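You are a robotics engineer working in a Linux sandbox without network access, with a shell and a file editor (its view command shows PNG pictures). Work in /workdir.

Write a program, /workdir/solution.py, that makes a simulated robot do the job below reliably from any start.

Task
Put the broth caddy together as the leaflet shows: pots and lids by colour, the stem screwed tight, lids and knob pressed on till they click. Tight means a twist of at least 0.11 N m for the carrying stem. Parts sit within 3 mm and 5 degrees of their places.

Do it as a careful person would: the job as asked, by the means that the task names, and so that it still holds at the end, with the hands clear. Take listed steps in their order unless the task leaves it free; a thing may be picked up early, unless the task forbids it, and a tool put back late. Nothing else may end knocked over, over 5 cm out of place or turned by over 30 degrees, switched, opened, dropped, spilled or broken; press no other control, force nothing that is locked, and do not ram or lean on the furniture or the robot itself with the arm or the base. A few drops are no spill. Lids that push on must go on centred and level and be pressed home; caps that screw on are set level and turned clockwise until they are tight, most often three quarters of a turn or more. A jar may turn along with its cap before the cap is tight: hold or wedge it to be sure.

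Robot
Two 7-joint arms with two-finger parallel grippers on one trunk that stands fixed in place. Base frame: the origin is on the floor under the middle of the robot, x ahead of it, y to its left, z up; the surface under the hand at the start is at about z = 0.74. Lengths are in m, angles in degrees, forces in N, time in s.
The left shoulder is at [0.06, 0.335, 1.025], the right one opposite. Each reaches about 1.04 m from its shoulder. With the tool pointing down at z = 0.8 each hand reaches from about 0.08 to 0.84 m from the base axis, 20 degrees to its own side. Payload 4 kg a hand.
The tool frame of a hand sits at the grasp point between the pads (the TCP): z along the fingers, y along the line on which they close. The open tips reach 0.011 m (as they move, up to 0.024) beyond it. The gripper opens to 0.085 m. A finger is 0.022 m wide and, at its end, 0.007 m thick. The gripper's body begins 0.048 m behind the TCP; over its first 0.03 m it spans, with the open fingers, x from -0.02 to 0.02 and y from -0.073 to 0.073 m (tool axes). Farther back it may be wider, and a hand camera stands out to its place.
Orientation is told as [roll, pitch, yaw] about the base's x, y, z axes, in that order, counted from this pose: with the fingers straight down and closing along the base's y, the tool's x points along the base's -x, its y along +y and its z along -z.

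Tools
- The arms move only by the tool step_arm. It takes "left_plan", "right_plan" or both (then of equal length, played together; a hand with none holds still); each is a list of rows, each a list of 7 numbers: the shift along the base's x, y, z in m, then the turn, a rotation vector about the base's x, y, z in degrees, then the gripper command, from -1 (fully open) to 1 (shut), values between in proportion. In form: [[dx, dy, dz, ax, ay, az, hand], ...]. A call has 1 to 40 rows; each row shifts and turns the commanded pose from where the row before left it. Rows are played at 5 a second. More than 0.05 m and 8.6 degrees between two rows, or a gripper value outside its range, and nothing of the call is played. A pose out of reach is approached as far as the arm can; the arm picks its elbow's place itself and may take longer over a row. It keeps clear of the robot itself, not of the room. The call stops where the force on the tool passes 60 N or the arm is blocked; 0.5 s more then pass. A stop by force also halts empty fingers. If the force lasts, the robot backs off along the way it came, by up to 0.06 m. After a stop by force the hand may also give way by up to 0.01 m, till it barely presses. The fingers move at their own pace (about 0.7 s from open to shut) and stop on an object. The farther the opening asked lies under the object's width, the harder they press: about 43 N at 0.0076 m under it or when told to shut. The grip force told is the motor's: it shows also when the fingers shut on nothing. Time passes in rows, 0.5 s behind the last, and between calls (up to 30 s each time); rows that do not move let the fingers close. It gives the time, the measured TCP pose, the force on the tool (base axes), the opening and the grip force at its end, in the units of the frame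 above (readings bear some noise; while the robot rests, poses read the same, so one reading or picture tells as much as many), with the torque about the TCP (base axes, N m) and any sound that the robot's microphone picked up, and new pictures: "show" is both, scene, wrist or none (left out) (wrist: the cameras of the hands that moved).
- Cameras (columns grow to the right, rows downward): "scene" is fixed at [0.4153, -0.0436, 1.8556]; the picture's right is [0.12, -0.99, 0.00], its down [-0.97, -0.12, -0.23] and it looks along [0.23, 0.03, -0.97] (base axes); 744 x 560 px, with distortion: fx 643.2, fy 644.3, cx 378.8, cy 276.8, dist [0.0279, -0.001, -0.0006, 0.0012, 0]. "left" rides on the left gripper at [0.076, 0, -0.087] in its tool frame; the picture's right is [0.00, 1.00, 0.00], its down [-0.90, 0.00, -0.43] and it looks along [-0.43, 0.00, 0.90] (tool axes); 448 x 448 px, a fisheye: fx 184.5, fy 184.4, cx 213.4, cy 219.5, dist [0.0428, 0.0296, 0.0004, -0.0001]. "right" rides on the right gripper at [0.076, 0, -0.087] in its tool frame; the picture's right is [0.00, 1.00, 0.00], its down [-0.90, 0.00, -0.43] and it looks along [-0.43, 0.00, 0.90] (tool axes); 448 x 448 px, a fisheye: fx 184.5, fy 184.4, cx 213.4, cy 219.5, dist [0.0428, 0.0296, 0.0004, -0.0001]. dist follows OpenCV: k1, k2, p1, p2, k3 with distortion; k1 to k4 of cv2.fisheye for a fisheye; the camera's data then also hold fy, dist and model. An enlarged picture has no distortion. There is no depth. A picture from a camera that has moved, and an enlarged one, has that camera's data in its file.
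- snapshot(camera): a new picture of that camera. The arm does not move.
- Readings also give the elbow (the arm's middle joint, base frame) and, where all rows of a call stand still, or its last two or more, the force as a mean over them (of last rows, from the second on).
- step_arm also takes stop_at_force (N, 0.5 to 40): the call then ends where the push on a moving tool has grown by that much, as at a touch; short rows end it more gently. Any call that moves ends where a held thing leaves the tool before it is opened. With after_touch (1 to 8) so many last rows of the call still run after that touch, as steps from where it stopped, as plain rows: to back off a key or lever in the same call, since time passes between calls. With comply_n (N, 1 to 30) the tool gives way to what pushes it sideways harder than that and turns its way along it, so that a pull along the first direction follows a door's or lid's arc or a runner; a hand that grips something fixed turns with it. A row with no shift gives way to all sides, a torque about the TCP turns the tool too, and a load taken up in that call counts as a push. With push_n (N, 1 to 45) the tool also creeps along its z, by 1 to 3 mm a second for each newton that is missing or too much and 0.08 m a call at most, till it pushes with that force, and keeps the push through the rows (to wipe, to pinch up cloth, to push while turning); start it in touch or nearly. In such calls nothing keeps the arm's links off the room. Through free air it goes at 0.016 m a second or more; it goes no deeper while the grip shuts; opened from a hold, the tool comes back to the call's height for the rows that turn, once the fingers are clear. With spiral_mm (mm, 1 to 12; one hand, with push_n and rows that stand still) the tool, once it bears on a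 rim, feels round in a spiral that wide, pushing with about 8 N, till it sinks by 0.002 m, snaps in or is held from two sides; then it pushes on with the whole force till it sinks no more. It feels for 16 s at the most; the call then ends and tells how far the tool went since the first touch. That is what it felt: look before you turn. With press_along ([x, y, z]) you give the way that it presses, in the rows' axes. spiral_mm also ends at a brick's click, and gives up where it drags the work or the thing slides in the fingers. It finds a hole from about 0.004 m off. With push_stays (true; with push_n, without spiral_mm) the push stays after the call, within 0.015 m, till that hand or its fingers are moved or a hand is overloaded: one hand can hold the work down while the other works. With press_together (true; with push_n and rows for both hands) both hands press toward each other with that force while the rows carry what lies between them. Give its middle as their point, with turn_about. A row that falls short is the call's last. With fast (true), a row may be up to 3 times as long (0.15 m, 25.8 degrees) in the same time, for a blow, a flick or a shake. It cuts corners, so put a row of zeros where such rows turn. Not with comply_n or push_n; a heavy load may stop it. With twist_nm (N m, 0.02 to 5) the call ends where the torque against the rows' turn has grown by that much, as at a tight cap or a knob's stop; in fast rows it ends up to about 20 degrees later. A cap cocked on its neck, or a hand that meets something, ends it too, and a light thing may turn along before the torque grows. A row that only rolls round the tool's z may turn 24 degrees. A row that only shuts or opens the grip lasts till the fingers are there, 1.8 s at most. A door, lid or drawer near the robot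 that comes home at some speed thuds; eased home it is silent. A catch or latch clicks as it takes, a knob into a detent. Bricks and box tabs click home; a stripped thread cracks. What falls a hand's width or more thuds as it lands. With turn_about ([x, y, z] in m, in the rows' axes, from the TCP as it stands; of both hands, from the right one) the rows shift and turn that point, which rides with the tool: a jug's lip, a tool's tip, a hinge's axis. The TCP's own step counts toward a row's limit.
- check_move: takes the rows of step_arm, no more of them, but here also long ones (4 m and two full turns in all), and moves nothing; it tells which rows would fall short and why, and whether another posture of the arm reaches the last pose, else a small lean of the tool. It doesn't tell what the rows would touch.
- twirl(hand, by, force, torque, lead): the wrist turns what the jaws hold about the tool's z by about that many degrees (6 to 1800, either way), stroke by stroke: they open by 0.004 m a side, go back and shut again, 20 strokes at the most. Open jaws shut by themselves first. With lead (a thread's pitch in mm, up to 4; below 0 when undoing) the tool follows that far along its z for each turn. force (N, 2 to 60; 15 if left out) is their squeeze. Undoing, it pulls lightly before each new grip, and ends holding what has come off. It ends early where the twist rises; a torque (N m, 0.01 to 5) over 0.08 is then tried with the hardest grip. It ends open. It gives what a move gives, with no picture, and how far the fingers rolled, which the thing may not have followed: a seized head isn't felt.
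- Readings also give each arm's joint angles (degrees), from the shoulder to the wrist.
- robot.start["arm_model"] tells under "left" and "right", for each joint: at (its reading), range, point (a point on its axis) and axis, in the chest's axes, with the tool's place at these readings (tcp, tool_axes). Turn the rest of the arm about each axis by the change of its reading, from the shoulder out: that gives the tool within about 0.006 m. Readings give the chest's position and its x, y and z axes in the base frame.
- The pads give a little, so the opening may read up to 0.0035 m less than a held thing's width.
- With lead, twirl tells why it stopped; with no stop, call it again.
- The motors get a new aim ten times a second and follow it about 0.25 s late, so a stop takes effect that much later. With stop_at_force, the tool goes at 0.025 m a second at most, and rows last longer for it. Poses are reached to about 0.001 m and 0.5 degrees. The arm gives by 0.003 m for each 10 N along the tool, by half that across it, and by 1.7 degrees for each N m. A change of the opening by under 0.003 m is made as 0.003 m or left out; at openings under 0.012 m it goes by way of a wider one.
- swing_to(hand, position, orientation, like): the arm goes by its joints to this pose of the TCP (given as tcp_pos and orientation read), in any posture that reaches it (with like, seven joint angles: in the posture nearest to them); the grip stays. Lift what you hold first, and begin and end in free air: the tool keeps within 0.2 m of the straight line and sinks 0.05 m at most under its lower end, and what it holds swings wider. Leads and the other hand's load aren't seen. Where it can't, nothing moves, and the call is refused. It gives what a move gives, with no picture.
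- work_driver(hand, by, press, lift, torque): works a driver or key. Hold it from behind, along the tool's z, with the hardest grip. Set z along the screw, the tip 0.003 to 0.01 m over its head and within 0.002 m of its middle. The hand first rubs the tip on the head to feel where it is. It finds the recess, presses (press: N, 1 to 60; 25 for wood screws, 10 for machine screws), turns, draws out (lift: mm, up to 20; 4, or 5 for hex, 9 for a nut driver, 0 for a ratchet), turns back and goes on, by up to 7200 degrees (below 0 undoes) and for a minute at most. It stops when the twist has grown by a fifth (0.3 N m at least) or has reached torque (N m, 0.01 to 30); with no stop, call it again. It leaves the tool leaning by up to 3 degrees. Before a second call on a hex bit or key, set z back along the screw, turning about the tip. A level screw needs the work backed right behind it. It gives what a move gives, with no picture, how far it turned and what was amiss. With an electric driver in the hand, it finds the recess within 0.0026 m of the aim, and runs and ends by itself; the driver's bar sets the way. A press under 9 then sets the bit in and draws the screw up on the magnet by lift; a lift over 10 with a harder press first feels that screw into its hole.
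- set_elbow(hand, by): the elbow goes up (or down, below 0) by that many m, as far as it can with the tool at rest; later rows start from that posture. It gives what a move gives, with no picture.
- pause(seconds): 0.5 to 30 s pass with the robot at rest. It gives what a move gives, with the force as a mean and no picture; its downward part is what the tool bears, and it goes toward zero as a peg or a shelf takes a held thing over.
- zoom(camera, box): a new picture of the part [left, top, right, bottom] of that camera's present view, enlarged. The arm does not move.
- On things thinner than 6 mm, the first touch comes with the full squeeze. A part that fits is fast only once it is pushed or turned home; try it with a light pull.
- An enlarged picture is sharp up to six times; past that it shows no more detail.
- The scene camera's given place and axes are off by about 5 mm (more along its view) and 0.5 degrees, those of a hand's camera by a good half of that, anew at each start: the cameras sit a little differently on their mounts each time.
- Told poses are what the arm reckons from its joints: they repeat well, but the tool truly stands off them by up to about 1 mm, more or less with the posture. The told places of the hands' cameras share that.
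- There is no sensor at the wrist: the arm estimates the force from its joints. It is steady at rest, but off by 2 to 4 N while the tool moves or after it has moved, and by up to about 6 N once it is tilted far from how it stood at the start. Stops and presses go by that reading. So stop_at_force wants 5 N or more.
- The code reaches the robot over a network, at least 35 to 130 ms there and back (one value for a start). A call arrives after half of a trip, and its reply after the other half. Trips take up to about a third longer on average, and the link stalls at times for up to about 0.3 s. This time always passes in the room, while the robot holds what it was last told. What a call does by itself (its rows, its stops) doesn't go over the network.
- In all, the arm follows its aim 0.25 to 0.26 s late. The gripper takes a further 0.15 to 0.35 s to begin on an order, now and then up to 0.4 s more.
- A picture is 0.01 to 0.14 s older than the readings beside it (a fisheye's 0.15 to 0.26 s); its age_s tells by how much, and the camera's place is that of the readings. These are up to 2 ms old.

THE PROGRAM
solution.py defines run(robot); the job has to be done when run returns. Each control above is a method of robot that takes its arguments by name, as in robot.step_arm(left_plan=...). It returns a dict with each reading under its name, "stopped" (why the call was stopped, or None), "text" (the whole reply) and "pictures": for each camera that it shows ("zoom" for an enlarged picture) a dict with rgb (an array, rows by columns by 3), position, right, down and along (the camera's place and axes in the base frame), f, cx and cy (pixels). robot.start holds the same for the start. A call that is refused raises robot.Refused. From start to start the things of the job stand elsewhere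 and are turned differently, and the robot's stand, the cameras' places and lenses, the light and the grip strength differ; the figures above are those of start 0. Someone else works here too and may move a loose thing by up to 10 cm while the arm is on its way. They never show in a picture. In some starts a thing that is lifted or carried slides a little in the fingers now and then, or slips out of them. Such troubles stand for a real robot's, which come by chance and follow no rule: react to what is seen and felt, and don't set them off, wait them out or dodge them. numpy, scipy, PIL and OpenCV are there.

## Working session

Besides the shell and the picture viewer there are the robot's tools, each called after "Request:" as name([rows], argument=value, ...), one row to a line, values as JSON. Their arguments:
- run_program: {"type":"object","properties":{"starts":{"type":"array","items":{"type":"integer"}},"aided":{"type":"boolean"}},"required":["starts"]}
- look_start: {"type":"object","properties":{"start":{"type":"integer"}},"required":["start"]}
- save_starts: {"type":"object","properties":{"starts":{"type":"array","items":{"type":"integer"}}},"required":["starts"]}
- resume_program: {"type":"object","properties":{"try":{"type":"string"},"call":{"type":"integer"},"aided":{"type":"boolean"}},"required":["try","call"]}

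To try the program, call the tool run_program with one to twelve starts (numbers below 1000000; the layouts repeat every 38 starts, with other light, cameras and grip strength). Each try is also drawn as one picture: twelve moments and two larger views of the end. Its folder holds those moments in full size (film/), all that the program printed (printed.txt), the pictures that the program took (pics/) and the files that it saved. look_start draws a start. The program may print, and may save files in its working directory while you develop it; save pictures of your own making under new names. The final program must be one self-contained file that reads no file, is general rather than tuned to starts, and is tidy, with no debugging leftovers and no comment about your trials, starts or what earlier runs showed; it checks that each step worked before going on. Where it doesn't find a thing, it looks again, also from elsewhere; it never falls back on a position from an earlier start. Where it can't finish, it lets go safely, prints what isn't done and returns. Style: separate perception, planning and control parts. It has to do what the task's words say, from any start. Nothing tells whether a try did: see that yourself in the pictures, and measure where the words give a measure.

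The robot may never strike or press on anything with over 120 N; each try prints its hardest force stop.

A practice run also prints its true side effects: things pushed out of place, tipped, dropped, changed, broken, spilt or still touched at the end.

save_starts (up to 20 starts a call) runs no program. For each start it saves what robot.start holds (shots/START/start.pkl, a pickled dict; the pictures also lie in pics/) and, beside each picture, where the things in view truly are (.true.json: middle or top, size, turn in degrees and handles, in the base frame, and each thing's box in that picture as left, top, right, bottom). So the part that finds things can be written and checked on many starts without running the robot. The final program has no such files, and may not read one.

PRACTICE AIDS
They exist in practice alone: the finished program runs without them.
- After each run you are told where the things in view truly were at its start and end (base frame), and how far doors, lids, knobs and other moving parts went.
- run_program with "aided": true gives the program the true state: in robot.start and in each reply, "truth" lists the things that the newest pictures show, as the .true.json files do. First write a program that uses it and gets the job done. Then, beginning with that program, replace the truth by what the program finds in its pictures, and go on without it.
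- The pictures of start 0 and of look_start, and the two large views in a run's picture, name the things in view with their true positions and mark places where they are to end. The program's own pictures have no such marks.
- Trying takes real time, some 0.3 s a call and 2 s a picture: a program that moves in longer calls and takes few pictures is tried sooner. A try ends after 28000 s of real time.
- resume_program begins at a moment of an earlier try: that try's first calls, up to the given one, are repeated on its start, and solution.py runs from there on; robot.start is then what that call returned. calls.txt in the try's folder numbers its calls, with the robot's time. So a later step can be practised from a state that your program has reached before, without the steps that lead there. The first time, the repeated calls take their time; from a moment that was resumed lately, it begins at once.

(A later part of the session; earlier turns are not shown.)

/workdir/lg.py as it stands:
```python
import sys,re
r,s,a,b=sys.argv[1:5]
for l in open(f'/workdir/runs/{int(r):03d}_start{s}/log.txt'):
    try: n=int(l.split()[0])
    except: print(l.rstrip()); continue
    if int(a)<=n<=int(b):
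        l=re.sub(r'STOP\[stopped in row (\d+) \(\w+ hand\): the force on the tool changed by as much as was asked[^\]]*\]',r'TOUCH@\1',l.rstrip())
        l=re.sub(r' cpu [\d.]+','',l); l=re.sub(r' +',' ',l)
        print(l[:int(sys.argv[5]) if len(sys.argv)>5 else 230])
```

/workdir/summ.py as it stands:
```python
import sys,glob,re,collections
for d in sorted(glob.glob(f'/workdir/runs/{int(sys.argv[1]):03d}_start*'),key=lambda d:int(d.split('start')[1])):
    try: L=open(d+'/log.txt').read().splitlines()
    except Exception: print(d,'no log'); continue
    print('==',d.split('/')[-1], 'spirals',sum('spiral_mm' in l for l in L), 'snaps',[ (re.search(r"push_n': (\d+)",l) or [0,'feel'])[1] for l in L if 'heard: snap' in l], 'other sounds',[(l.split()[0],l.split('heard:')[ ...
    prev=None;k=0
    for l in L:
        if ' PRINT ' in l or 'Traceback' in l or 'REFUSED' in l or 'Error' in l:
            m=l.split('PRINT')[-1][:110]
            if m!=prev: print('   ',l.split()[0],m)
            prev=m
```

Request:
run_program(starts=[4,5,25,26,29,30,33,34,35,36,37], aided=true)

```text
start 4: the program ran to its end; ended at 933 s after 442 calls; force stops 0; side effects: none; picture: runs/015_start4/film.png
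truly, at the start (base frame, m): broth caddy middle [0.584, -0.068, 0.759], turned -91.0 degrees; red broth pot middle [0.642, 0.103, 0.777], turned 2.0 degrees; yellow broth pot middle [0.498, 0.242, 0.777], turned -137.0 degrees; green broth pot middle [0.73, 0.228, 0.777], turned -72.0 degrees; blue broth pot middle [0.63, 0.212, 0.777], turned -104.0 degrees; white broth pot middle [0.557, 0.131, 0.777], turned -87.0 degrees; carrying stem middle [0.742, 0.053, 0.756], turned -41.0 degrees; carrying knob middle [0.77, -0.38, 0.76], turned -96.0 degrees; red pot lid middle [0.477, -0.362, 0.76], turned -50.0 degrees; yellow pot lid middle [0.7, -0.272, 0.76], turned -90.0 degrees; green pot lid middle [0.61, -0.272, 0.76], turned -90.0 degrees; blue pot lid middle [0.631, -0.399, 0.76], turned 100.0 degrees; white pot lid middle [0.508, -0.235, 0.76], turned -116.0 degrees; lid board middle [0.63, -0.332, 0.744], turned -90.0 degrees; pot board middle [0.63, 0.212, 0.744], turned -90.0 degrees
truly, at the end (base frame, m): broth caddy middle [0.594, -0.069, 0.759], turned -91.0 degrees; red broth pot middle [0.538, -0.108, 0.773], turned 156.0 degrees; yellow broth pot middle [0.614, -0.134, 0.773], turned -36.0 degrees; green broth pot middle [0.661, -0.071, 0.773], turned -17.0 degrees; blue broth pot middle [0.616, -0.006, 0.773], turned -7.0 degrees; white broth pot middle [0.54, -0.029, 0.773], turned -66.0 degrees; carrying stem middle [0.594, -0.069, 0.811], turned -126.0 degrees; carrying knob middle [0.594, -0.069, 0.858], turned -15.0 degrees; red pot lid middle [0.538, -0.108, 0.808], turned -92.0 degrees; yellow pot lid middle [0.614, -0.134, 0.808], turned -60.0 degrees; green pot lid middle [0.661, -0.071, 0.808], turned -98.0 degrees; blue pot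 lid middle [0.616, -0.006, 0.808], turned 125.0 degrees; white pot lid middle [0.54, -0.029, 0.808], turned 171.0 degrees; lid board middle [0.63, -0.332, 0.744], turned -90.0 degrees; broth cube pack middle [0.51, 0.66, 0.749], turned -6.0 degrees; pot board middle [0.63, 0.212, 0.744], turned -90.0 degrees
The caddy is put together.

start 5: the program ran to its end; ended at 624 s after 333 calls; force stops 0; side effects: none; picture: runs/015_start5/film.png
truly, at the start (base frame, m): broth caddy middle [0.64, -0.11, 0.759], turned -90.0 degrees; red broth pot middle [0.66, 0.102, 0.777], turned -90.0 degrees; yellow broth pot middle [0.528, 0.288, 0.777], turned 158.0 degrees; green broth pot middle [0.737, 0.17, 0.777], turned -149.0 degrees; blue broth pot middle [0.647, 0.247, 0.777], turned 76.0 degrees; white broth pot middle [0.506, 0.076, 0.774], turned -91.0 degrees; carrying stem middle [0.739, 0.05, 0.76], turned -117.0 degrees; carrying knob middle [0.772, -0.43, 0.76], turned 75.0 degrees; red pot lid middle [0.568, -0.424, 0.76], turned 31.0 degrees; yellow pot lid middle [0.795, -0.22, 0.752], turned 60.0 degrees; green pot lid middle [0.663, -0.283, 0.76], turned -50.0 degrees; blue pot lid middle [0.679, -0.445, 0.76], turned 4.0 degrees; white pot lid middle [0.569, -0.278, 0.76], turned -67.0 degrees; pot board middle [0.68, 0.162, 0.744], turned -90.0 degrees; lid board middle [0.68, -0.382, 0.744], turned -90.0 degrees
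truly, at the end (base frame, m): broth caddy middle [0.642, -0.112, 0.759], turned -92.0 degrees; red broth pot middle [0.586, -0.151, 0.773], turned 28.0 degrees; yellow broth pot middle [0.66, -0.177, 0.773], turned 159.0 degrees; green broth pot middle [0.709, -0.115, 0.773], turned 161.0 degrees; blue broth pot middle [0.665, -0.049, 0.773], turned 111.0 degrees; white broth pot middle [0.59, -0.071, 0.773], turned -24.0 degrees; carrying stem middle [0.642, -0.112, 0.811], turned -6.0 degrees; carrying knob middle [0.642, -0.112, 0.858], turned 73.0 degrees; red pot lid middle [0.586, -0.151, 0.808], turned 9.0 degrees; yellow pot lid middle [0.66, -0.177, 0.808], turned 81.0 degrees; green pot lid middle [0.709, -0.115, 0.808], turned -53.0 degrees; blue pot lid middle [0.665, -0.049, 0.808], turned 21.0 degrees; white pot lid middle [0.59, -0.071, 0.808], turned -150.0 degrees; broth cube pack middle [0.56, 0.61, 0.749], turned -6.0 degrees; lid board middle [0.68, -0.382, 0.744], turned -90.0 degrees; brown mailer right inner wall middle [0.407, 0.666, 0.741], turned to 0.0 degrees (shut 90.0, open 0.0)
truly, parts that move: brown mailer right lid wing turns from 90 (shut) to 0 (open) degrees: 0 at the start, 0 to 0 on the way, 0 at the end; brown mailer right inner wall turns from 90 (shut) to 0 (open) degrees: 0 at the start, 0 to 0 on the way, 0 at the end
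The caddy is put together.

start 25: the program ran to its end; ended at 628 s after 345 calls; force stops 0; side effects: none; picture: runs/015_start25/film.png
truly, at the start (base frame, m): broth caddy middle [0.59, -0.11, 0.759], turned -90.0 degrees; red broth pot middle [0.624, 0.061, 0.777], turned 174.0 degrees; yellow broth pot middle [0.518, 0.257, 0.777], turned -91.0 degrees; green broth pot middle [0.722, 0.187, 0.777], turned 115.0 degrees; blue broth pot middle [0.611, 0.28, 0.777], turned -141.0 degrees; white broth pot middle [0.493, 0.101, 0.777], turned 127.0 degrees; carrying stem middle [0.718, 0.033, 0.76], turned -143.0 degrees; carrying knob middle [0.739, -0.406, 0.76], turned -106.0 degrees; red pot lid middle [0.502, -0.378, 0.76], turned -125.0 degrees; yellow pot lid middle [0.7, -0.322, 0.76], turned -90.0 degrees; green pot lid middle [0.615, -0.307, 0.76], turned -156.0 degrees; blue pot lid middle [0.655, -0.452, 0.76], turned 163.0 degrees; white pot lid middle [0.517, -0.273, 0.76], turned 128.0 degrees; pot board middle [0.63, 0.162, 0.744], turned -90.0 degrees; lid board middle [0.63, -0.382, 0.744], turned -90.0 degrees
truly, at the end (base frame, m): broth caddy middle [0.591, -0.111, 0.759], turned -92.0 degrees; red broth pot middle [0.536, -0.149, 0.773], turned 113.0 degrees; yellow broth pot middle [0.61, -0.176, 0.773], turned -63.0 degrees; green broth pot middle [0.658, -0.113, 0.773], turned 63.0 degrees; blue broth pot middle [0.614, -0.048, 0.773], turned -43.0 degrees; white broth pot middle [0.538, -0.07, 0.773], turned 144.0 degrees; carrying stem middle [0.591, -0.111, 0.811], turned -6.0 degrees; carrying knob middle [0.591, -0.111, 0.858], turned -108.0 degrees; red pot lid middle [0.536, -0.149, 0.808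], turned -102.0 degrees; yellow pot lid middle [0.61, -0.176, 0.808], turned -62.0 degrees; green pot lid middle [0.658, -0.113, 0.808], turned -167.0 degrees; blue pot lid middle [0.614, -0.048, 0.808], turned -173.0 degrees; white pot lid middle [0.538, -0.07, 0.808], turned 49.0 degrees; broth cube pack middle [0.51, 0.61, 0.749], turned -6.0 degrees; lid board middle [0.63, -0.382, 0.744], turned -90.0 degrees; brown mailer right inner wall middle [0.357, 0.666, 0.741], turned to 0.0 degrees (shut 90.0, open 0.0)
truly, parts that move: brown mailer right inner wall turns from 90 (shut) to 0 (open) degrees: 0 at the start, 0 to 0 on the way, 0 at the end
The caddy is put together.

start 26: the program ran to its end; ended at 614 s after 322 calls; force stops 0; side effects: none; picture: runs/015_start26/film.png
truly, at the start (base frame, m): broth caddy middle [0.617, -0.01, 0.759], turned -92.0 degrees; red broth pot middle [0.625, 0.143, 0.777], turned -100.0 degrees; yellow broth pot middle [0.454, 0.318, 0.774], turned 77.0 degrees; green broth pot middle [0.695, 0.409, 0.775], turned -64.0 degrees; blue broth pot middle [0.623, 0.232, 0.777], turned 26.0 degrees; white broth pot middle [0.486, 0.168, 0.777], turned -23.0 degrees; carrying stem middle [0.715, 0.211, 0.76], turned 179.0 degrees; carrying knob middle [0.714, -0.315, 0.76], turned -132.0 degrees; red pot lid middle [0.488, -0.349, 0.76], turned 82.0 degrees; yellow pot lid middle [0.725, -0.215, 0.76], turned 113.0 degrees; green pot lid middle [0.61, -0.222, 0.76], turned -90.0 degrees; blue pot lid middle [0.633, -0.352, 0.76], turned 59.0 degrees; white pot lid middle [0.522, -0.239, 0.76], turned 9.0 degrees; lid board middle [0.63, -0.282, 0.744], turned -90.0 degrees; pot board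 middle [0.63, 0.262, 0.744], turned -90.0 degrees
truly, at the end (base frame, m): broth caddy middle [0.618, -0.01, 0.759], turned -96.0 degrees; red broth pot middle [0.56, -0.044, 0.773], turned 37.0 degrees; yellow broth pot middle [0.632, -0.077, 0.773], turned -37.0 degrees; green broth pot middle [0.684, -0.017, 0.773], turned -130.0 degrees; blue broth pot middle [0.644, 0.05, 0.773], turned 124.0 degrees; white broth pot middle [0.567, 0.034, 0.773], turned -17.0 degrees; carrying stem middle [0.618, -0.01, 0.811], turned -25.0 degrees; carrying knob middle [0.618, -0.01, 0.858], turned -96.0 degrees; red pot lid middle [0.56, -0.044, 0.808], turned 33.0 degrees; yellow pot lid middle [0.632, -0.077, 0.808], turned 119.0 degrees; green pot lid middle [0.684, -0.017, 0.808], turned -94.0 degrees; blue pot lid middle [0.644, 0.05, 0.808], turned 94.0 degrees; white pot lid middle [0.567, 0.034, 0.808], turned -68.0 degrees; lid board middle [0.63, -0.282, 0.744], turned -90.0 degrees; pot board middle [0.63, 0.262, 0.744], turned -90.0 degrees; green sauce pot middle [0.46, -0.8, 0.764], turned -90.0 degrees
The caddy is put together.

start 29: the program ran to its end; ended at 937 s after 397 calls; force stops 0; side effects: none; picture: runs/015_start29/film.png
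truly, at the start (base frame, m): broth caddy middle [0.641, -0.116, 0.759], turned -87.0 degrees; red broth pot middle [0.66, 0.102, 0.777], turned -90.0 degrees; yellow broth pot middle [0.566, 0.255, 0.777], turned 10.0 degrees; green broth pot middle [0.754, 0.285, 0.777], turned 30.0 degrees; blue broth pot middle [0.699, 0.189, 0.777], turned 31.0 degrees; white broth pot middle [0.585, 0.065, 0.777], turned 115.0 degrees; carrying stem middle [0.734, 0.071, 0.76], turned -10.0 degrees; carrying knob middle [0.784, -0.434, 0.76], turned -25.0 degrees; red pot lid middle [0.588, -0.418, 0.76], turned -111.0 degrees; yellow pot lid middle [0.764, -0.298, 0.76], turned -60.0 degrees; green pot lid middle [0.66, -0.322, 0.76], turned -90.0 degrees; blue pot lid middle [0.701, -0.409, 0.76], turned 35.0 degrees; white pot lid middle [0.57, -0.322, 0.76], turned -90.0 degrees; lid board middle [0.68, -0.382, 0.744], turned -90.0 degrees; pot board middle [0.68, 0.162, 0.744], turned -90.0 degrees
truly, at the end (base frame, m): broth caddy middle [0.645, -0.118, 0.759], turned -87.0 degrees; red broth pot middle [0.592, -0.16, 0.773], turned 19.0 degrees; yellow broth pot middle [0.668, -0.181, 0.773], turned 19.0 degrees; green broth pot middle [0.712, -0.114, 0.773], turned 91.0 degrees; blue broth pot middle [0.663, -0.054, 0.773], turned 2.0 degrees; white broth pot middle [0.589, -0.081, 0.773], turned 139.0 degrees; carrying stem middle [0.645, -0.118, 0.811], turned -135.0 degrees; carrying knob middle [0.645, -0.118, 0.858], turned -32.0 degrees; red pot lid middle [0.592, -0.16, 0.808], turned -143.0 degrees; yellow pot lid middle [0.668, -0.181, 0.808], turned -47.0 degrees; green pot lid middle [0.712, -0.114, 0.808], turned -92.0 degrees; blue pot lid middle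 [0.663, -0.054, 0.808], turned 52.0 degrees; white pot lid middle [0.589, -0.081, 0.808], turned -164.0 degrees; broth cube pack middle [0.56, 0.61, 0.749], turned -6.0 degrees; lid board middle [0.68, -0.382, 0.744], turned -90.0 degrees; pot board middle [0.68, 0.162, 0.744], turned -90.0 degrees
truly, parts that move: brown mailer right inner wall turns from 90 (shut) to 0 (open) degrees: 0 at the start, 0 to 0 on the way, 0 at the end; brown mailer right wall top turns from 90 (shut) to 0 (open) degrees: 0 at the start, 0 to 0 on the way, 0 at the end; brown mailer right lid wing turns from 90 (shut) to 0 (open) degrees: 0 at the start, 0 to 0 on the way, 0 at the end; brown mailer right front ear turns from 90 (shut) to 0 (open) degrees: -0 at the start, -0 to -0 on the way, -0 at the end
The caddy is put together.

start 30: the program ran to its end; ended at 1002 s after 336 calls; force stops 0; side effects: none; picture: runs/015_start30/film.png
truly, at the start (base frame, m): broth caddy middle [0.642, 0.033, 0.759], turned -92.0 degrees; red broth pot middle [0.66, 0.252, 0.777], turned -90.0 degrees; yellow broth pot middle [0.559, 0.463, 0.774], turned 7.0 degrees; green broth pot middle [0.779, 0.328, 0.777], turned 94.0 degrees; blue broth pot middle [0.678, 0.462, 0.774], turned 168.0 degrees; white broth pot middle [0.506, 0.239, 0.774], turned 178.0 degrees; carrying stem middle [0.781, 0.267, 0.76], turned 112.0 degrees; carrying knob middle [0.775, -0.266, 0.76], turned -170.0 degrees; red pot lid middle [0.532, -0.363, 0.76], turned -3.0 degrees; yellow pot lid middle [0.767, -0.166, 0.76], turned 30.0 degrees; green pot lid middle [0.66, -0.172, 0.76], turned -90.0 degrees; blue pot lid middle [0.662, -0.343, 0.76], turned -107.0 degrees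; white pot lid middle [0.537, -0.184, 0.76], turned 34.0 degrees; lid board middle [0.68, -0.232, 0.744], turned -90.0 degrees; pot board middle [0.68, 0.312, 0.744], turned -90.0 degrees
truly, at the end (base frame, m): 
Not done: green pot, white lid, blue lid, green lid, yellow lid, red lid, knob

start 33: the program ran to its end; ended at 786 s after 362 calls; force stops 0; side effects: none; picture: runs/015_start33/film.png
truly, at the start (base frame, m): broth caddy middle [0.65, -0.102, 0.759], turned -88.0 degrees; red broth pot middle [0.662, 0.055, 0.777], turned 11.0 degrees; yellow broth pot middle [0.538, 0.255, 0.777], turned 127.0 degrees; green broth pot middle [0.739, 0.265, 0.777], turned 11.0 degrees; blue broth pot middle [0.628, 0.27, 0.777], turned -6.0 degrees; white broth pot middle [0.533, 0.085, 0.777], turned -21.0 degrees; carrying stem middle [0.727, 0.101, 0.76], turned -72.0 degrees; carrying knob middle [0.81, -0.371, 0.76], turned -50.0 degrees; red pot lid middle [0.61, -0.367, 0.76], turned -163.0 degrees; yellow pot lid middle [0.789, -0.289, 0.76], turned -128.0 degrees; green pot lid middle [0.667, -0.286, 0.76], turned -163.0 degrees; blue pot lid middle [0.69, -0.362, 0.76], turned 171.0 degrees; white pot lid middle [0.555, -0.259, 0.76], turned -92.0 degrees; pot board middle [0.676, 0.168, 0.744], turned -91.0 degrees; lid board middle [0.68, -0.382, 0.744], turned -90.0 degrees
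truly, at the end (base frame, m): broth caddy middle [0.651, -0.104, 0.759], turned -90.0 degrees; red broth pot middle [0.598, -0.144, 0.773], turned 131.0 degrees; yellow broth pot middle [0.671, -0.168, 0.773], turned 115.0 degrees; green broth pot middle [0.718, -0.104, 0.773], turned -49.0 degrees; blue broth pot middle [0.671, -0.041, 0.773], turned 103.0 degrees; white broth pot middle [0.596, -0.065, 0.773], turned 2.0 degrees; carrying stem middle [0.651, -0.104, 0.811], turned 34.0 degrees; carrying knob middle [0.651, -0.104, 0.858], turned -40.0 degrees; red pot lid middle [0.598, -0.144, 0.808], turned -164.0 degrees; yellow pot lid middle [0.671, -0.168, 0.808], turned -115.0 degrees; green pot lid middle [0.718, -0.104, 0.808], turned -172.0 degrees; blue pot lid middle [0.671, -0.041, 0.808], turned -169.0 degrees; white pot lid middle [0.596, -0.065, 0.808], turned -168.0 degrees; lid board middle [0.68, -0.382, 0.744], turned -90.0 degrees; pot board middle [0.676, 0.168, 0.744], turned -91.0 degrees
truly, parts that move: brown mailer right inner wall turns from 90 (shut) to 0 (open) degrees: 0 at the start, 0 to 0 on the way, 0 at the end; brown mailer right outer wall turns from 90 (shut) to 0 (open) degrees: -0 at the start, -0 to -0 on the way, -0 at the end
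The caddy is put together.

start 34: the program ran to its end; ended at 789 s after 380 calls; force stops 0; side effects: none; picture: runs/015_start34/film.png
truly, at the start (base frame, m): broth caddy middle [0.638, -0.013, 0.759], turned -94.0 degrees; red broth pot middle [0.704, 0.176, 0.777], turned 0.0 degrees; yellow broth pot middle [0.567, 0.303, 0.777], turned -144.0 degrees; green broth pot middle [0.75, 0.258, 0.777], turned 73.0 degrees; blue broth pot middle [0.66, 0.322, 0.777], turned -90.0 degrees; white broth pot middle [0.595, 0.149, 0.777], turned 137.0 degrees; carrying stem middle [0.809, 0.168, 0.76], turned -62.0 degrees; carrying knob middle [0.784, -0.307, 0.76], turned -166.0 degrees; red pot lid middle [0.616, -0.423, 0.758], turned 171.0 degrees; yellow pot lid middle [0.758, -0.176, 0.76], turned -137.0 degrees; green pot lid middle [0.669, -0.191, 0.76], turned 179.0 degrees; blue pot lid middle [0.693, -0.405, 0.76], turned -2.0 degrees; white pot lid middle [0.534, -0.286, 0.76], turned 115.0 degrees; pot board middle [0.68, 0.262, 0.744], turned -90.0 degrees; lid board middle [0.675, -0.283, 0.744], turned -91.0 degrees
truly, at the end (base frame, m): broth caddy middle [0.638, -0.012, 0.759], turned -97.0 degrees; red broth pot middle [0.579, -0.044, 0.773], turned 104.0 degrees; yellow broth pot middle [0.651, -0.078, 0.773], turned -143.0 degrees; green broth pot middle [0.705, -0.021, 0.773], turned 18.0 degrees; blue broth pot middle [0.668, 0.048, 0.773], turned -45.0 degrees; white broth pot middle [0.59, 0.034, 0.773], turned -148.0 degrees; carrying stem middle [0.638, -0.012, 0.811], turned -145.0 degrees; carrying knob middle [0.638, -0.012, 0.858], turned -172.0 degrees; red pot lid middle [0.579, -0.044, 0.808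], turned 158.0 degrees; yellow pot lid middle [0.651, -0.078, 0.808], turned -78.0 degrees; green pot lid middle [0.705, -0.021, 0.808], turned 133.0 degrees; blue pot lid middle [0.668, 0.048, 0.808], turned 64.0 degrees; white pot lid middle [0.59, 0.034, 0.808], turned 39.0 degrees; lid board middle [0.675, -0.283, 0.744], turned -91.0 degrees; pot board middle [0.68, 0.262, 0.744], turned -90.0 degrees; green sauce pot middle [0.51, -0.8, 0.764], turned -90.0 degrees
truly, parts that move: brown mailer right inner wall turns from 90 (shut) to 0 (open) degrees: 0 at the start, 0 to 0 on the way, 0 at the end; brown mailer right wall top turns from 90 (shut) to 0 (open) degrees: 0 at the start, 0 to 0 on the way, 0 at the end
The caddy is put together.

start 35: the program ran to its end; ended at 9 s after 5 calls; force stops 0; side effects: none; picture: runs/015_start35/film.png
truly, at the start (base frame, m): broth caddy middle [0.643, -0.111, 0.759], turned -176.0 degrees; red broth pot middle [0.672, 0.076, 0.777], turned -121.0 degrees; yellow broth pot middle [0.572, 0.309, 0.775], turned 21.0 degrees; green broth pot middle [0.785, 0.253, 0.777], turned 136.0 degrees; blue broth pot middle [0.691, 0.216, 0.777], turned 146.0 degrees; white broth pot middle [0.524, 0.072, 0.777], turned -138.0 degrees; carrying stem middle [0.738, 0.112, 0.761], turned -166.0 degrees; carrying knob middle [0.764, -0.39, 0.76], turned -49.0 degrees; red pot lid middle [0.579, -0.522, 0.759], turned -113.0 degrees; yellow pot lid middle [0.75, -0.322, 0.76], turned -90.0 degrees; green pot lid middle [0.66, -0.322, 0.76], turned -90.0 degrees; blue pot lid middle [0.669, -0.504, 0.76], turned -101.0 degrees; white pot lid middle [0.57, -0.322, 0.76], turned -90.0 degrees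; lid board middle [0.68, -0.382, 0.744], turned -90.0 degrees; pot board middle [0.68, 0.162, 0.744], turned -90.0 degrees
truly, at the end (base frame, m): broth caddy middle [0.643, -0.111, 0.759], turned -176.0 degrees; red broth pot middle [0.672, 0.076, 0.777], turned -121.0 degrees; yellow broth pot middle [0.572, 0.309, 0.775], turned 21.0 degrees; green broth pot middle [0.785, 0.253, 0.777], turned 136.0 degrees; blue broth pot middle [0.691, 0.216, 0.777], turned 146.0 degrees; white broth pot middle [0.524, 0.072, 0.777], turned -138.0 degrees; carrying stem middle [0.738, 0.112, 0.761], turned -166.0 degrees; carrying knob middle [0.764, -0.39, 0.76], turned -49.0 degrees; red pot lid middle [0.579, -0.522, 0.759], turned -113.0 degrees; yellow pot lid middle [0.75, -0.322, 0.76], turned -90.0 degrees; green pot lid middle [0.66, -0.322, 0.76], turned -90.0 degrees; blue pot lid middle [0.669, -0.504, 0.76], turned -101.0 degrees; white pot lid middle [0.57, -0.322, 0.76], turned -90.0 degrees; broth cube pack middle [0.56, 0.61, 0.749], turned -6.0 degrees; lid board middle [0.68, -0.382, 0.744], turned -90.0 degrees; brown mailer right inner wall middle [0.408, 0.666, 0.741], turned to 0.0 degrees (shut 90.0, open 0.0)
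truly, parts that move: brown mailer right inner wall turns from 90 (shut) to 0 (open) degrees: 0 at the start, 0 to 0 on the way, 0 at the end
Not done: stem, white pot, blue pot, green pot, yellow pot, red pot, white lid, blue lid, green lid, yellow lid, red lid, knob

start 36: the program ran to its end; ended at 656 s after 344 calls; force stops 0; side effects: none; picture: runs/015_start36/film.png
truly, at the start (base frame, m): broth caddy middle [0.59, -0.06, 0.759], turned -90.0 degrees; red broth pot middle [0.611, 0.113, 0.777], turned 173.0 degrees; yellow broth pot middle [0.502, 0.302, 0.777], turned 50.0 degrees; green broth pot middle [0.715, 0.246, 0.777], turned -145.0 degrees; blue broth pot middle [0.589, 0.298, 0.777], turned 88.0 degrees; white broth pot middle [0.456, 0.086, 0.774], turned 97.0 degrees; carrying stem middle [0.679, 0.126, 0.76], turned -117.0 degrees; carrying knob middle [0.715, -0.365, 0.76], turned -60.0 degrees; red pot lid middle [0.478, -0.412, 0.76], turned 135.0 degrees; yellow pot lid middle [0.692, -0.212, 0.76], turned -124.0 degrees; green pot lid middle [0.61, -0.272, 0.76], turned -90.0 degrees; blue pot lid middle [0.603, -0.453, 0.76], turned -174.0 degrees; white pot lid middle [0.536, -0.23, 0.76], turned -9.0 degrees; pot board middle [0.63, 0.212, 0.744], turned -90.0 degrees; lid board middle [0.63, -0.332, 0.744], turned -90.0 degrees
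truly, at the end (base frame, m): broth caddy middle [0.594, -0.065, 0.759], turned -91.0 degrees; red broth pot middle [0.539, -0.104, 0.773], turned -36.0 degrees; yellow broth pot middle [0.613, -0.129, 0.773], turned 148.0 degrees; green broth pot middle [0.66, -0.066, 0.773], turned 159.0 degrees; blue broth pot middle [0.616, -0.003, 0.773], turned -173.0 degrees; white broth pot middle [0.54, -0.025, 0.773], turned 100.0 degrees; carrying stem middle [0.594, -0.065, 0.811], turned -117.0 degrees; carrying knob middle [0.594, -0.065, 0.858], turned 18.0 degrees; red pot lid middle [0.539, -0.104, 0.808], turned 97.0 degrees; yellow pot lid middle [0.613, -0.129, 0.808], turned -98.0 degrees; green pot lid middle [0.66, -0.066, 0.808], turned -104.0 degrees; blue pot lid middle [0.616, -0.003, 0.808], turned -139.0 degrees; white pot lid middle [0.54, -0.025, 0.808], turned -77.0 degrees; lid board middle [0.63, -0.332, 0.744], turned -90.0 degrees; broth cube pack middle [0.51, 0.66, 0.749], turned -6.0 degrees; pot board middle [0.63, 0.212, 0.744], turned -90.0 degrees
truly, parts that move: brown mailer right inner wall turns from 90 (shut) to 0 (open) degrees: 0 at the start, 0 to 0 on the way, 0 at the end
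The caddy is put together.

start 37: the program ran to its end; ended at 793 s after 370 calls; force stops 0; side effects: none; picture: runs/015_start37/film.png
truly, at the start (base frame, m): broth caddy middle [0.677, -0.109, 0.759], turned -89.0 degrees; red broth pot middle [0.719, 0.064, 0.777], turned 74.0 degrees; yellow broth pot middle [0.559, 0.235, 0.777], turned 37.0 degrees; green broth pot middle [0.745, 0.285, 0.777], turned -30.0 degrees; blue broth pot middle [0.649, 0.177, 0.777], turned -38.0 degrees; white broth pot middle [0.553, 0.149, 0.777], turned -152.0 degrees; carrying stem middle [0.802, 0.076, 0.761], turned 117.0 degrees; carrying knob middle [0.743, -0.477, 0.76], turned 10.0 degrees; red pot lid middle [0.586, -0.417, 0.76], turned 26.0 degrees; yellow pot lid middle [0.782, -0.265, 0.76], turned -44.0 degrees; green pot lid middle [0.667, -0.282, 0.76], turned 56.0 degrees; blue pot lid middle [0.679, -0.405, 0.76], turned 47.0 degrees; white pot lid middle [0.535, -0.273, 0.76], turned 23.0 degrees; pot board middle [0.68, 0.162, 0.744], turned -90.0 degrees; lid board middle [0.68, -0.382, 0.744], turned -90.0 degrees
truly, at the end (base frame, m): broth caddy middle [0.684, -0.11, 0.759], turned -92.0 degrees; red broth pot middle [0.628, -0.148, 0.773], turned -176.0 degrees; yellow broth pot middle [0.702, -0.174, 0.773], turned 18.0 degrees; green broth pot middle [0.75, -0.112, 0.773], turned 48.0 degrees; blue broth pot middle [0.706, -0.048, 0.773], turned -60.0 degrees; white broth pot middle [0.631, -0.07, 0.773], turned -135.0 degrees; carrying stem middle [0.684, -0.11, 0.811], turned 44.0 degrees; carrying knob middle [0.684, -0.11, 0.858], turned 8.0 degrees; red pot lid middle [0.628, -0.148, 0.808], turned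 21.0 degrees; yellow pot lid middle [0.702, -0.174, 0.808], turned -21.0 degrees; green pot lid middle [0.75, -0.112, 0.808], turned 25.0 degrees; blue pot lid middle [0.706, -0.048, 0.808], turned 65.0 degrees; white pot lid middle [0.631, -0.07, 0.808], turned -49.0 degrees; broth cube pack middle [0.56, 0.61, 0.749], turned -6.0 degrees; lid board middle [0.68, -0.382, 0.744], turned -90.0 degrees; pot board middle [0.68, 0.162, 0.744], turned -90.0 degrees
truly, parts that move: brown mailer right inner wall turns from 90 (shut) to 0 (open) degrees: 0 at the start, 0 to 0 on the way, 0 at the end; brown mailer right front ear turns from 90 (shut) to 0 (open) degrees: -0 at the start, -0 to -0 on the way, -0 at the end
The caddy is put together.
```

```bash
cd /workdir && python summ.py 15; cat runs/015_start35/log.txt | cut -c1-400
```

```text
== 015_start4 spirals 0 snaps ['24', '24', '24', '24', '24', '24'] other sounds []
    94  stem: it slipped out of the fingers
    237  green pot: the fingers met something on their way down
    238  green pot: it is no longer where it was
    442  The caddy is put together.
== 015_start5 spirals 0 snaps ['24', '24', '24', '24', '24', '24'] other sounds []
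    333  The caddy is put together.
== 015_start25 spirals 0 snaps ['24', '24', '24', '24', '24', '24'] other sounds []
    345  The caddy is put together.
== 015_start26 spirals 0 snaps ['24', '24', '24', '24', '24', '24'] other sounds []
    322  The caddy is put together.
== 015_start29 spirals 0 snaps ['24', '24', '24', '24', '32', '24'] other sounds []
    39  stem: it is no longer where it was
    150  white pot: it is no longer where it was
    370  knob: the fingers did not close on it as planned
    371  knob: it is no longer where it was
    397  The caddy is put together.
== 015_start30 spirals 0 snaps [] other sounds [('146', ' thud')]
    146  green pot: it slipped out of the fingers
    170  green pot: it is no longer where it was
    293  green pot: it is not to be seen
    336  Not done: green pot, white lid, blue lid, green lid, yellow lid, red lid, knob
== 015_start33 spirals 0 snaps ['32', '24', '24', '24', '24', '24'] other sounds []
    54  stem: it is no longer where it was
    362  The caddy is put together.
== 015_start34 spirals 0 snaps ['24', '24', '24', '24', '24', '24'] other sounds []
    43  stem: it is no longer where it was
    380  The caddy is put together.
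== 015_start35 spirals 0 snaps [] other sounds []
    4  Cannot go on: the arm can't get there
    5  Not done: stem, white pot, blue pot, green pot, yellow pot, red pot, white lid, blue lid, green lid, yellow l
== 015_start36 spirals 0 snaps ['32', '24', '24', '24', '24', '24'] other sounds []
    344  The caddy is put together.
== 015_start37 spirals 0 snaps ['24', '32', '24', '24', '24', '24'] other sounds []
    44  stem: it is no longer where it was
    77  stem: it slipped out of the fingers
    84  stem: it is no longer where it was
    370  The caddy is put together.
   0    0.0 > calibrate left
   1    2.8    .step_ R 15r  -> [ 0.4664 -0.4283  0.9782] [0.4, 0.0, -76.5] F[2.5, 0.9, -0.3] w0.0852  right hand out of reach, approached as far as the arm can: row 11 (row 11: joint 6, 7 at its end (1 is at the shoulder); short by 0.009 m and 7.0 degrees)
   2    3.6    .step_ R 3r  -> [ 0.4657 -0.4295  0.9775] [0.4, 0.0, -77.0] F[2.2, -0.8, 1.0] w0.0852  right hand out of reach, approached as far as the arm can: row 1 (row 1: joint 6, 7 at its end (1 is at the shoulder); short by 0.008 m and 7.0 degrees)
   3    4.4    .step_ R 3r  -> [ 0.4646 -0.4294  0.9773] [0.3, 0.0, -77.0] F[3.8, 0.3, 0.8] w0.0852  right hand out of reach, approached as far as the arm can: row 1 (row 1: joint 6, 7 at its end (1 is at the shoulder); short by 0.007 m and 7.0 degrees)
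   4    5.2    .step_ R 3r  -> [ 0.4638 -0.4308  0.9763] [0.4, 0.0, -77.5] F[1.7, -0.5, 2.5] w0.0852  right hand out of reach, approached as far as the arm can: row 1 (row 1: joint 6, 7 at its end (1 is at the shoulder); short by 0.007 m and 7.0 degrees)
   4    5.2 !  calibrate the arm can't get there
   4    5.2 PRINT Cannot go on: the arm can't get there
   5    8.8   .step_ L 15r  -> [0.4598 0.4405 0.9692] [-0.1, 0.1, 90.0] F[-0.7, -0.5, 0.1] w0.0852  
   5    8.8 PRINT Not done: stem, white pot, blue pot, green pot, yellow pot, red pot, white lid, blue lid, green lid, yellow lid, red lid, knob
   5    8.8 END cpu 0.39326295
```

View /workdir/runs/015_start30/film.png

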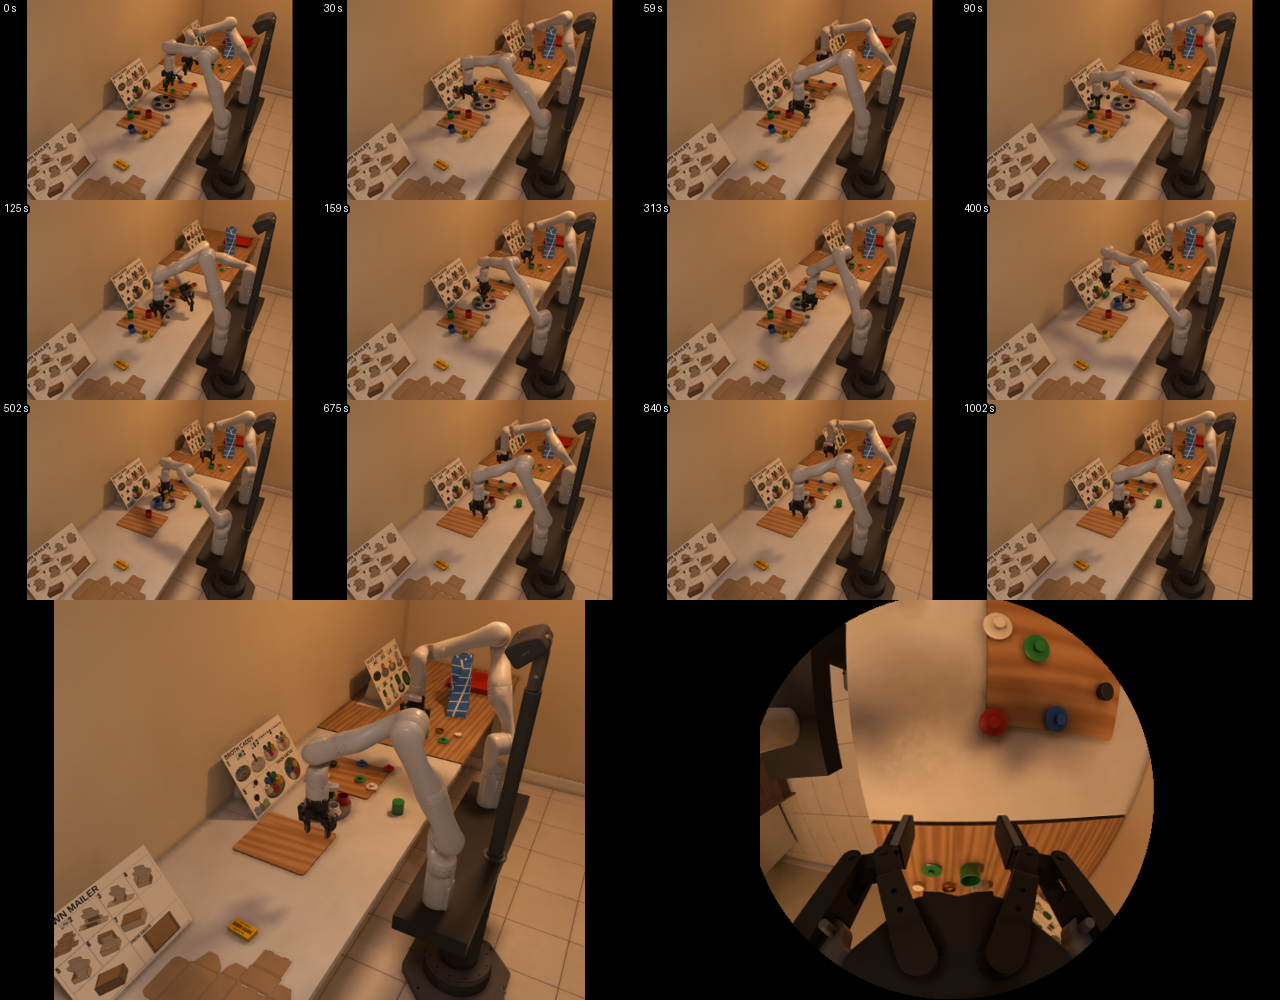

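```bash
cd /workdir && python lg.py 15 30 136 180 260; echo ......; python lg.py 15 30 250 300 200 | grep -v '\.step' | head -70
```

```text
 136 365.1 .step_ L 1r -> [0.6676 0.0985 0.798 ] [-0.7, 0.0, -150.9] F[2.4, -0.6, -1.5] w0.0543
 137 366.2 .step_ L 1r -> [0.6676 0.0985 0.798 ] [-0.7, 0.0, -150.9] F[2.2, -0.7, -1.8] w0.0625
 138 367.4 .step_ L 3r -> [0.6682 0.0978 0.8674] [-0.7, 0.0, -150.9] F[-1.7, -0.2, -2.1] w0.0625
 139 367.4 < is_home True blue pot [0.6675 0.0983 0.7728] tilt 0.9@146 ERR [-0.5 -0.7 -0.2] truetilt 0 yaw -94.0 seat [0.6683 0.0978 0.773 ] sup 0.64 vis 1.00
 139 367.4 ==== advance green pot
 139 367.4 > approach ['green pot']
 139 367.4 < transfer green pot left held [-0.0025 0. 0.024 ] slant 8 pick [0.7775 0.3274 0.8013] lean 8 yaw -154 place [0.7109 0.0322 0.7971] lean 8 yaw 149 goal None cost 0.4
 140 370.6 .step_ L 12r -> [0.7693 0.3225 0.8712] [-0.2, 7.4, -153.6] F[1.7, -1.1, -1.6] w0.0664
 141 370.6 < track_part green pot [0.779 0.3283 0.7775] tilt 0.1@-143 ERR [-0. 0.3 0.5] truetilt 0 yaw 94.0 sup 0.90 vis 1.00
 141 370.6 < transfer green pot left held [-0.0025 0. 0.024 ] slant 8 pick [0.7784 0.328 0.8016] lean 8 yaw -150 place [0.7109 0.0322 0.7971] lean 8 yaw 149 goal None cost 0.4
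 141 370.6 > pick_up []
 142 372.7 .step_ L 2r -> [0.7721 0.3248 0.8558] [-0.1, 7.4, -150.0] F[-0.2, 0.9, -4.3] w0.0664
 143 375.6 .step_ L 7r {'stop_at_force': 9} -> [0.7781 0.3283 0.8025] [-0.1, 7.4, -150.0] F[0.1, 0.2, -4.2] w0.0664
 144 377.2 .step_ L 1r -> [0.7788 0.3278 0.8029] [0.0, 8.0, -150.0] F[0.9, 1.0, -3.0] w0.0499
 145 378.4 .step_ L 2r -> [0.7786 0.3284 0.8411] [0.0, 7.5, -150.0] F[2.6, 0.4, -3.8] w0.0499
 145 378.4 > put_in []
 146 381.2 .step_ L 16r -> [0.7241 0.0932 0.933 ] [0.0, 6.6, 161.8] F[1.6, -1.1, -2.3] w0.0 STOP[stopped in row 11 (left hand): the held thing left the tool; the commanded pose is now the measured one] heard: thud
 146 381.2 ! put_in it slipped out of the fingers
 146 381.2 PRINT green pot: it slipped out of the fingers
 146 381.2 ==== advance green pot
 146 381.2 > find_again ['green pot']
 147 384.1 .step_ L 12r -> [0.738 0.1516 0.9601] [-6.1, 1.6, 90.1] F[-0.9, 1.4, -4.7] w0.0
 147 384.1 > find_parts ['green pot']
 149 384.1 < track_part green pot [0.8336 0.0135 0.7677] tilt 90.1@90 ERR [-0.4 0.5 2.7] truetilt 90 yaw -179.0 sup 0.83 vis 1.00
 149 384.1 < find_parts missing []
 151 384.1 < track_part red pot [0.6599 0.2518 0.7774] tilt 0.0@-107 ERR [-0.1 -0.2 0.4] truetilt 0 yaw -90.0 sup 0.85 vis 0.90
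 151 384.1 > approach ['green pot']
 151 384.1 < transfer green pot left held [0.0007 0. 0.0144] slant 45 pick [0.8302 0.0241 0.7768] lean 48 yaw 82 place [0.3733 0.0709 0.7797] lean 45 yaw 110 goal 0 cost 19.1
 152 406.2 .step_ L 11r -> [0.8128 0.0732 0.8227] [-26.9, 41.7, 71.5] F[-2.5, 1.3, -2.9] w0.066
 153 406.2 < track_part green pot [0.834 0.0125 0.7666] tilt 90.1@90 ERR [-0. -0.5 1.6] truetilt 90 yaw -179.0 sup 0.79 vis 1.00
 153 406.2 < transfer green pot left held [0.0134 0. 0.0296] slant 45 pick [0.8299 0.0429 0.7773] lean 48 yaw 82 place [0.372 0.0687 0.7994] lean 45 yaw 100 goal 0 cost 19.0
 153 406.2 > pick_up []
 154 410.0 .step_ L 2r -> [0.8164 0.0818 0.8141] [-27.0, 41.7, 71.8] F[-0.2, -1.6, -2.0] w0.066
 155 413.0 .step_ L 7r {'stop_at_force': 9} -> [0.8299 0.0432 0.7785] [-27.7, 41.6, 71.1] F[-2.8, 2.3, 0.4] w0.0664
 156 414.9 .step_ L 1r -> [0.8298 0.0426 0.7779] [-27.4, 41.8, 71.3] F[0.0, -1.2, -1.2] w0.0493
 157 416.6 .step_ L 2r -> [0.829 0.0428 0.8157] [-27.4, 41.8, 71.3] F[-1.2, -0.8, -2.7] w0.0493
 157 416.6 > put_down ['left']
 158 423.9 .step_ L 30r -> [ 0.3808 -0.0783 0.8621] [0.1, -45.4, -170.2] F[2.4, 2.9, -2.4] w0.0493
 159 423.9 < measure_load held [0.015 0.0002 0.0326] [-0.7435 -0.0033 -0.6687] -> [ 0.3684 -0.0807 0.8285] tilt 2.6@-176 ERR [-0.6 -0.7 -1.5] truetilt 179 yaw -92.0 sup 0.84 vis 1.00
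 160 426.1 .step_ L 2r -> [ 0.3847 -0.0777 0.8609] [-0.3, -47.7, -169.9] F[1.8, 0.7, -5.1] w0.0493
 161 429.5 .step_ L 8r {'stop_at_force': 7} -> [ 0.3839 -0.0772 0.8017] [-0.1, -48.2, -169.7] F[3.4, -1.2, -1.7] w0.0493 TOUCH@7
 161 429.5 > let_go ['left']
 162 430.6 .step_ L 1r -> [ 0.3839 -0.0772 0.8016] [-0.1, -48.2, -169.6] F[3.8, -1.3, -2.4] w0.0543
 163 431.6 .step_ L 1r -> [ 0.3839 -0.0772 0.8017] [-0.1, -48.2, -169.6] F[3.8, -1.5, -1.9] w0.0625
 164 432.8 .step_ L 3r -> [ 0.4353 -0.0684 0.8482] [-0.1, -48.2, -169.7] F[2.9, 1.9, -5.2] w0.0625
 165 432.8 < track_part green pot [ 0.3706 -0.0797 0.7691] tilt 0.0@-146 ERR [-0.4 0.3 -0.9] truetilt 177 yaw -92.0 sup 0.76 vis 1.00
 165 432.8 ==== advance green pot
 165 432.8 > approach ['green pot']
 165 432.8 < transfer green pot right held [-0.0049 0. 0.0285] slant 15 pick [ 0.373 -0.0807 0.7979] lean 15 yaw -22 place [0.7089 0.0324 0.8018] lean 15 yaw 169 goal None cost 2.6
 166 438.6 .step_ L 20r -> [0.4603 0.4405 0.97 ] [-0.3, -0.1, 90.4] F[-0.9, 1.2, -2.6] w0.0625
 167 441.8 .step_ R 13r -> [ 0.3899 -0.0874 0.8652] [0.1, 14.9, -21.7] F[0.9, 0.9, 0.4] w0.066
 168 441.8 < track_part green pot [ 0.3699 -0.0802 0.7703] tilt 178.9@95 ERR [-1.1 -0.2 0.3] truetilt 177 yaw -92.0 sup 0.81 vis 1.00
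 168 441.8 < transfer green pot right held [0.0009 0. 0.0097] slant 120 pick [ 0.3776 -0.0846 0.7743] lean 61 yaw -29 place [0.3686 0.0038 0.7737] lean 30 yaw -70 goal 90 cost 28.3
 169 446.4 .step_ R 13r -> [ 0.4307 -0.1149 0.8088] [2.1, 60.6, -27.4] F[0.8, -0.1, -0.9] w0.066
 170 446.4 < track_part green pot None TRUE [0.371, -0.08, 0.77] sup 0.37 vis 1.00
 170 446.4 ! approach it is no longer where it was
 170 446.4 PRINT green pot: it is no longer where it was
 170 446.4 ==== advance green pot
 170 446.4 > find_again ['green pot']
 171 451.7 .step_ R 18r -> [ 0.3703 -0.0793 0.9601] [-0.1, 0.3, -89.9] F[0.1, -0.6, -0.3] w0.066
 171 451.7 > find_parts ['green pot']
 173 451.7 < track_part green pot [ 0.3705 -0.0807 0.7692] tilt 180.0@-6 ERR [-0.5 -0.7 -0.8] truetilt 177 yaw -92.0 sup 0.82 vis 1.00
 173 451.7 < find_parts missing []
 175 451.7 < track_part white lid [ 0.5362 -0.1859 0.7605] tilt 0.0@134 ERR [-0.8 -1.9 0.5] truetilt 0 yaw 34.0 sup 0.87 vis 1.00
 175 451.7 > approach ['green pot']
 175 451.7 < transfer green pot right held [0.0009 0. 0.0097] slant 120 pick [ 0.3772 -0.0863 0.7733] lean 60 yaw -40 place [0.3686 0.0038 0.7737] lean 30 yaw -70 goal 90 cost 28.4
 176 468.0 .step_ R 15r -> [ 0.424 -0.1256 0.8078] [-0.3, 59.9, -40.1] F[0.8, 0.8, -1.7] w0.066
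 177 468.0 < track_part green pot None TRUE [0.371, -0.08, 0.77] sup 0.38 vis 1.00
 177 468.0 ! approach it is no longer where it was
 177 468.0 PRINT green pot: it is no longer where it was
 177 468.0 ==== advance yellow pot
 177 468.0 > approach ['yellow pot']
 177 468.0 < transfer yellow pot left held [-0. 0. 0.0242] slant 0 pick [0.559 0.4696 0.7968] lean 14 yaw 110 place [ 0.6622 -0.0295 0.7972] lean 0 yaw 139 goal None cost 0.9
 178 474.8 .step_ R 17r -> [ 0.4599 -0.44 0.9706] [0.0, -0.3, -90.0] F[0.4, 0.2, -0.3] w0.066
 179 476.7 .step_ L 7r -> [0.5597 0.4866 0.8644] [5.0, 13.5, 110.3] F[-1.6, -0.2, -2.5] w0.0664
 180 476.7 < track_part yellow pot [0.5586 0.4628 0.7733] tilt 14.4@91 ERR [-0.4 -0.2 -0.7] truetilt 14 yaw 7.0 sup 0.95 vis 1.00
 180 476.7 < transfer yellow pot left held [-0. 0. 0.0242] slant 0 pick [0.5585 0.4689 0.7967] lean 14 yaw 110 place [ 0.6622 -0.0295 0.7972] lean 0 yaw 139 goal None cost 0.7
 180 476.7 > pick_up []
......
 251 681.5 < track_part green pot None TRUE [0.371, -0.08, 0.77] sup 0.35 vis 0.91
 251 681.5 < find_parts missing ['green pot']
 253 700.2 > find_parts ['green pot']
 255 700.2 < track_part green pot [ 0.3211 -0.0994 0.774 ] tilt 79.2@-157 ERR [-49.9 -19.4 4. ] truetilt 177 yaw -92.0 sup 0.66 vis 0.47
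 255 700.2 < find_parts missing []
 256 700.2 > approach ['green pot']
 256 700.2 < transfer green pot left held [-0.0176 0. 0.0174] slant 68 pick [ 0.3026 -0.109 0.7873] lean 15 yaw 20 place [ 0.3794 -0.059 0.7741] lean 25 yaw -108 goal 90 cost 11.4
 258 724.1 < track_part green pot None TRUE [0.371, -0.08, 0.77] sup 0.41 vis 1.00
 258 724.1 ! approach it is no longer where it was
 258 724.1 PRINT green pot: it is no longer where it was
 258 724.1 ==== advance green pot
 258 724.1 > find_again ['green pot']
 260 734.4 > find_parts ['green pot']
 261 734.4 < find_parts missing ['green pot']
 262 742.5 > find_parts ['green pot']
 264 742.5 < track_part green pot None TRUE [0.371, -0.08, 0.77] sup 0.24 vis 1.00
 264 742.5 < find_parts missing ['green pot']
 266 757.0 > find_parts ['green pot']
 267 757.0 < find_parts missing ['green pot']
 269 769.6 > find_parts ['green pot']
 270 769.6 < find_parts missing ['green pot']
 271 790.2 > find_parts ['green pot']
 273 790.2 < track_part green pot None TRUE [0.371, -0.08, 0.77] sup 0.23 vis 1.00
 273 790.2 < find_parts missing ['green pot']
 275 801.0 > find_parts ['green pot']
 276 801.0 < find_parts missing ['green pot']
 278 822.8 > find_parts ['green pot']
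 280 822.8 < track_part green pot None TRUE [0.371, -0.08, 0.77] sup 0.34 vis 1.00
 280 822.8 < find_parts missing ['green pot']
 282 831.1 > find_parts ['green pot']
 283 831.1 < find_parts missing ['green pot']
 285 835.0 > find_parts ['green pot']
 287 835.0 < track_part green pot None TRUE [0.371, -0.08, 0.77] sup 0.46 vis 0.63
 288 835.0 < track_part green pot None TRUE [0.371, -0.08, 0.77] sup 0.25 vis 1.00
 288 835.0 < find_parts missing ['green pot']
 290 846.7 > find_parts ['green pot']
 291 846.7 < find_parts missing ['green pot']
 292 854.4 > find_parts ['green pot']
 293 854.4 < find_parts missing ['green pot']
 293 854.4 ! find_again it is not to be seen
 293 854.4 PRINT green pot: it is not to be seen
 293 854.4 ==== advance green pot
 293 854.4 > find_again ['green pot']
 295 860.0 > find_parts ['green pot']
 297 860.0 < track_part green pot None TRUE [0.371, -0.08, 0.77] sup 0.50 vis 1.00
 297 860.0 < find_parts missing ['green pot']
 298 871.6 > find_parts ['green pot']
 300 871.6 < track_part green pot None TRUE [0.371, -0.08, 0.77] sup 0.51 vis 1.00
```

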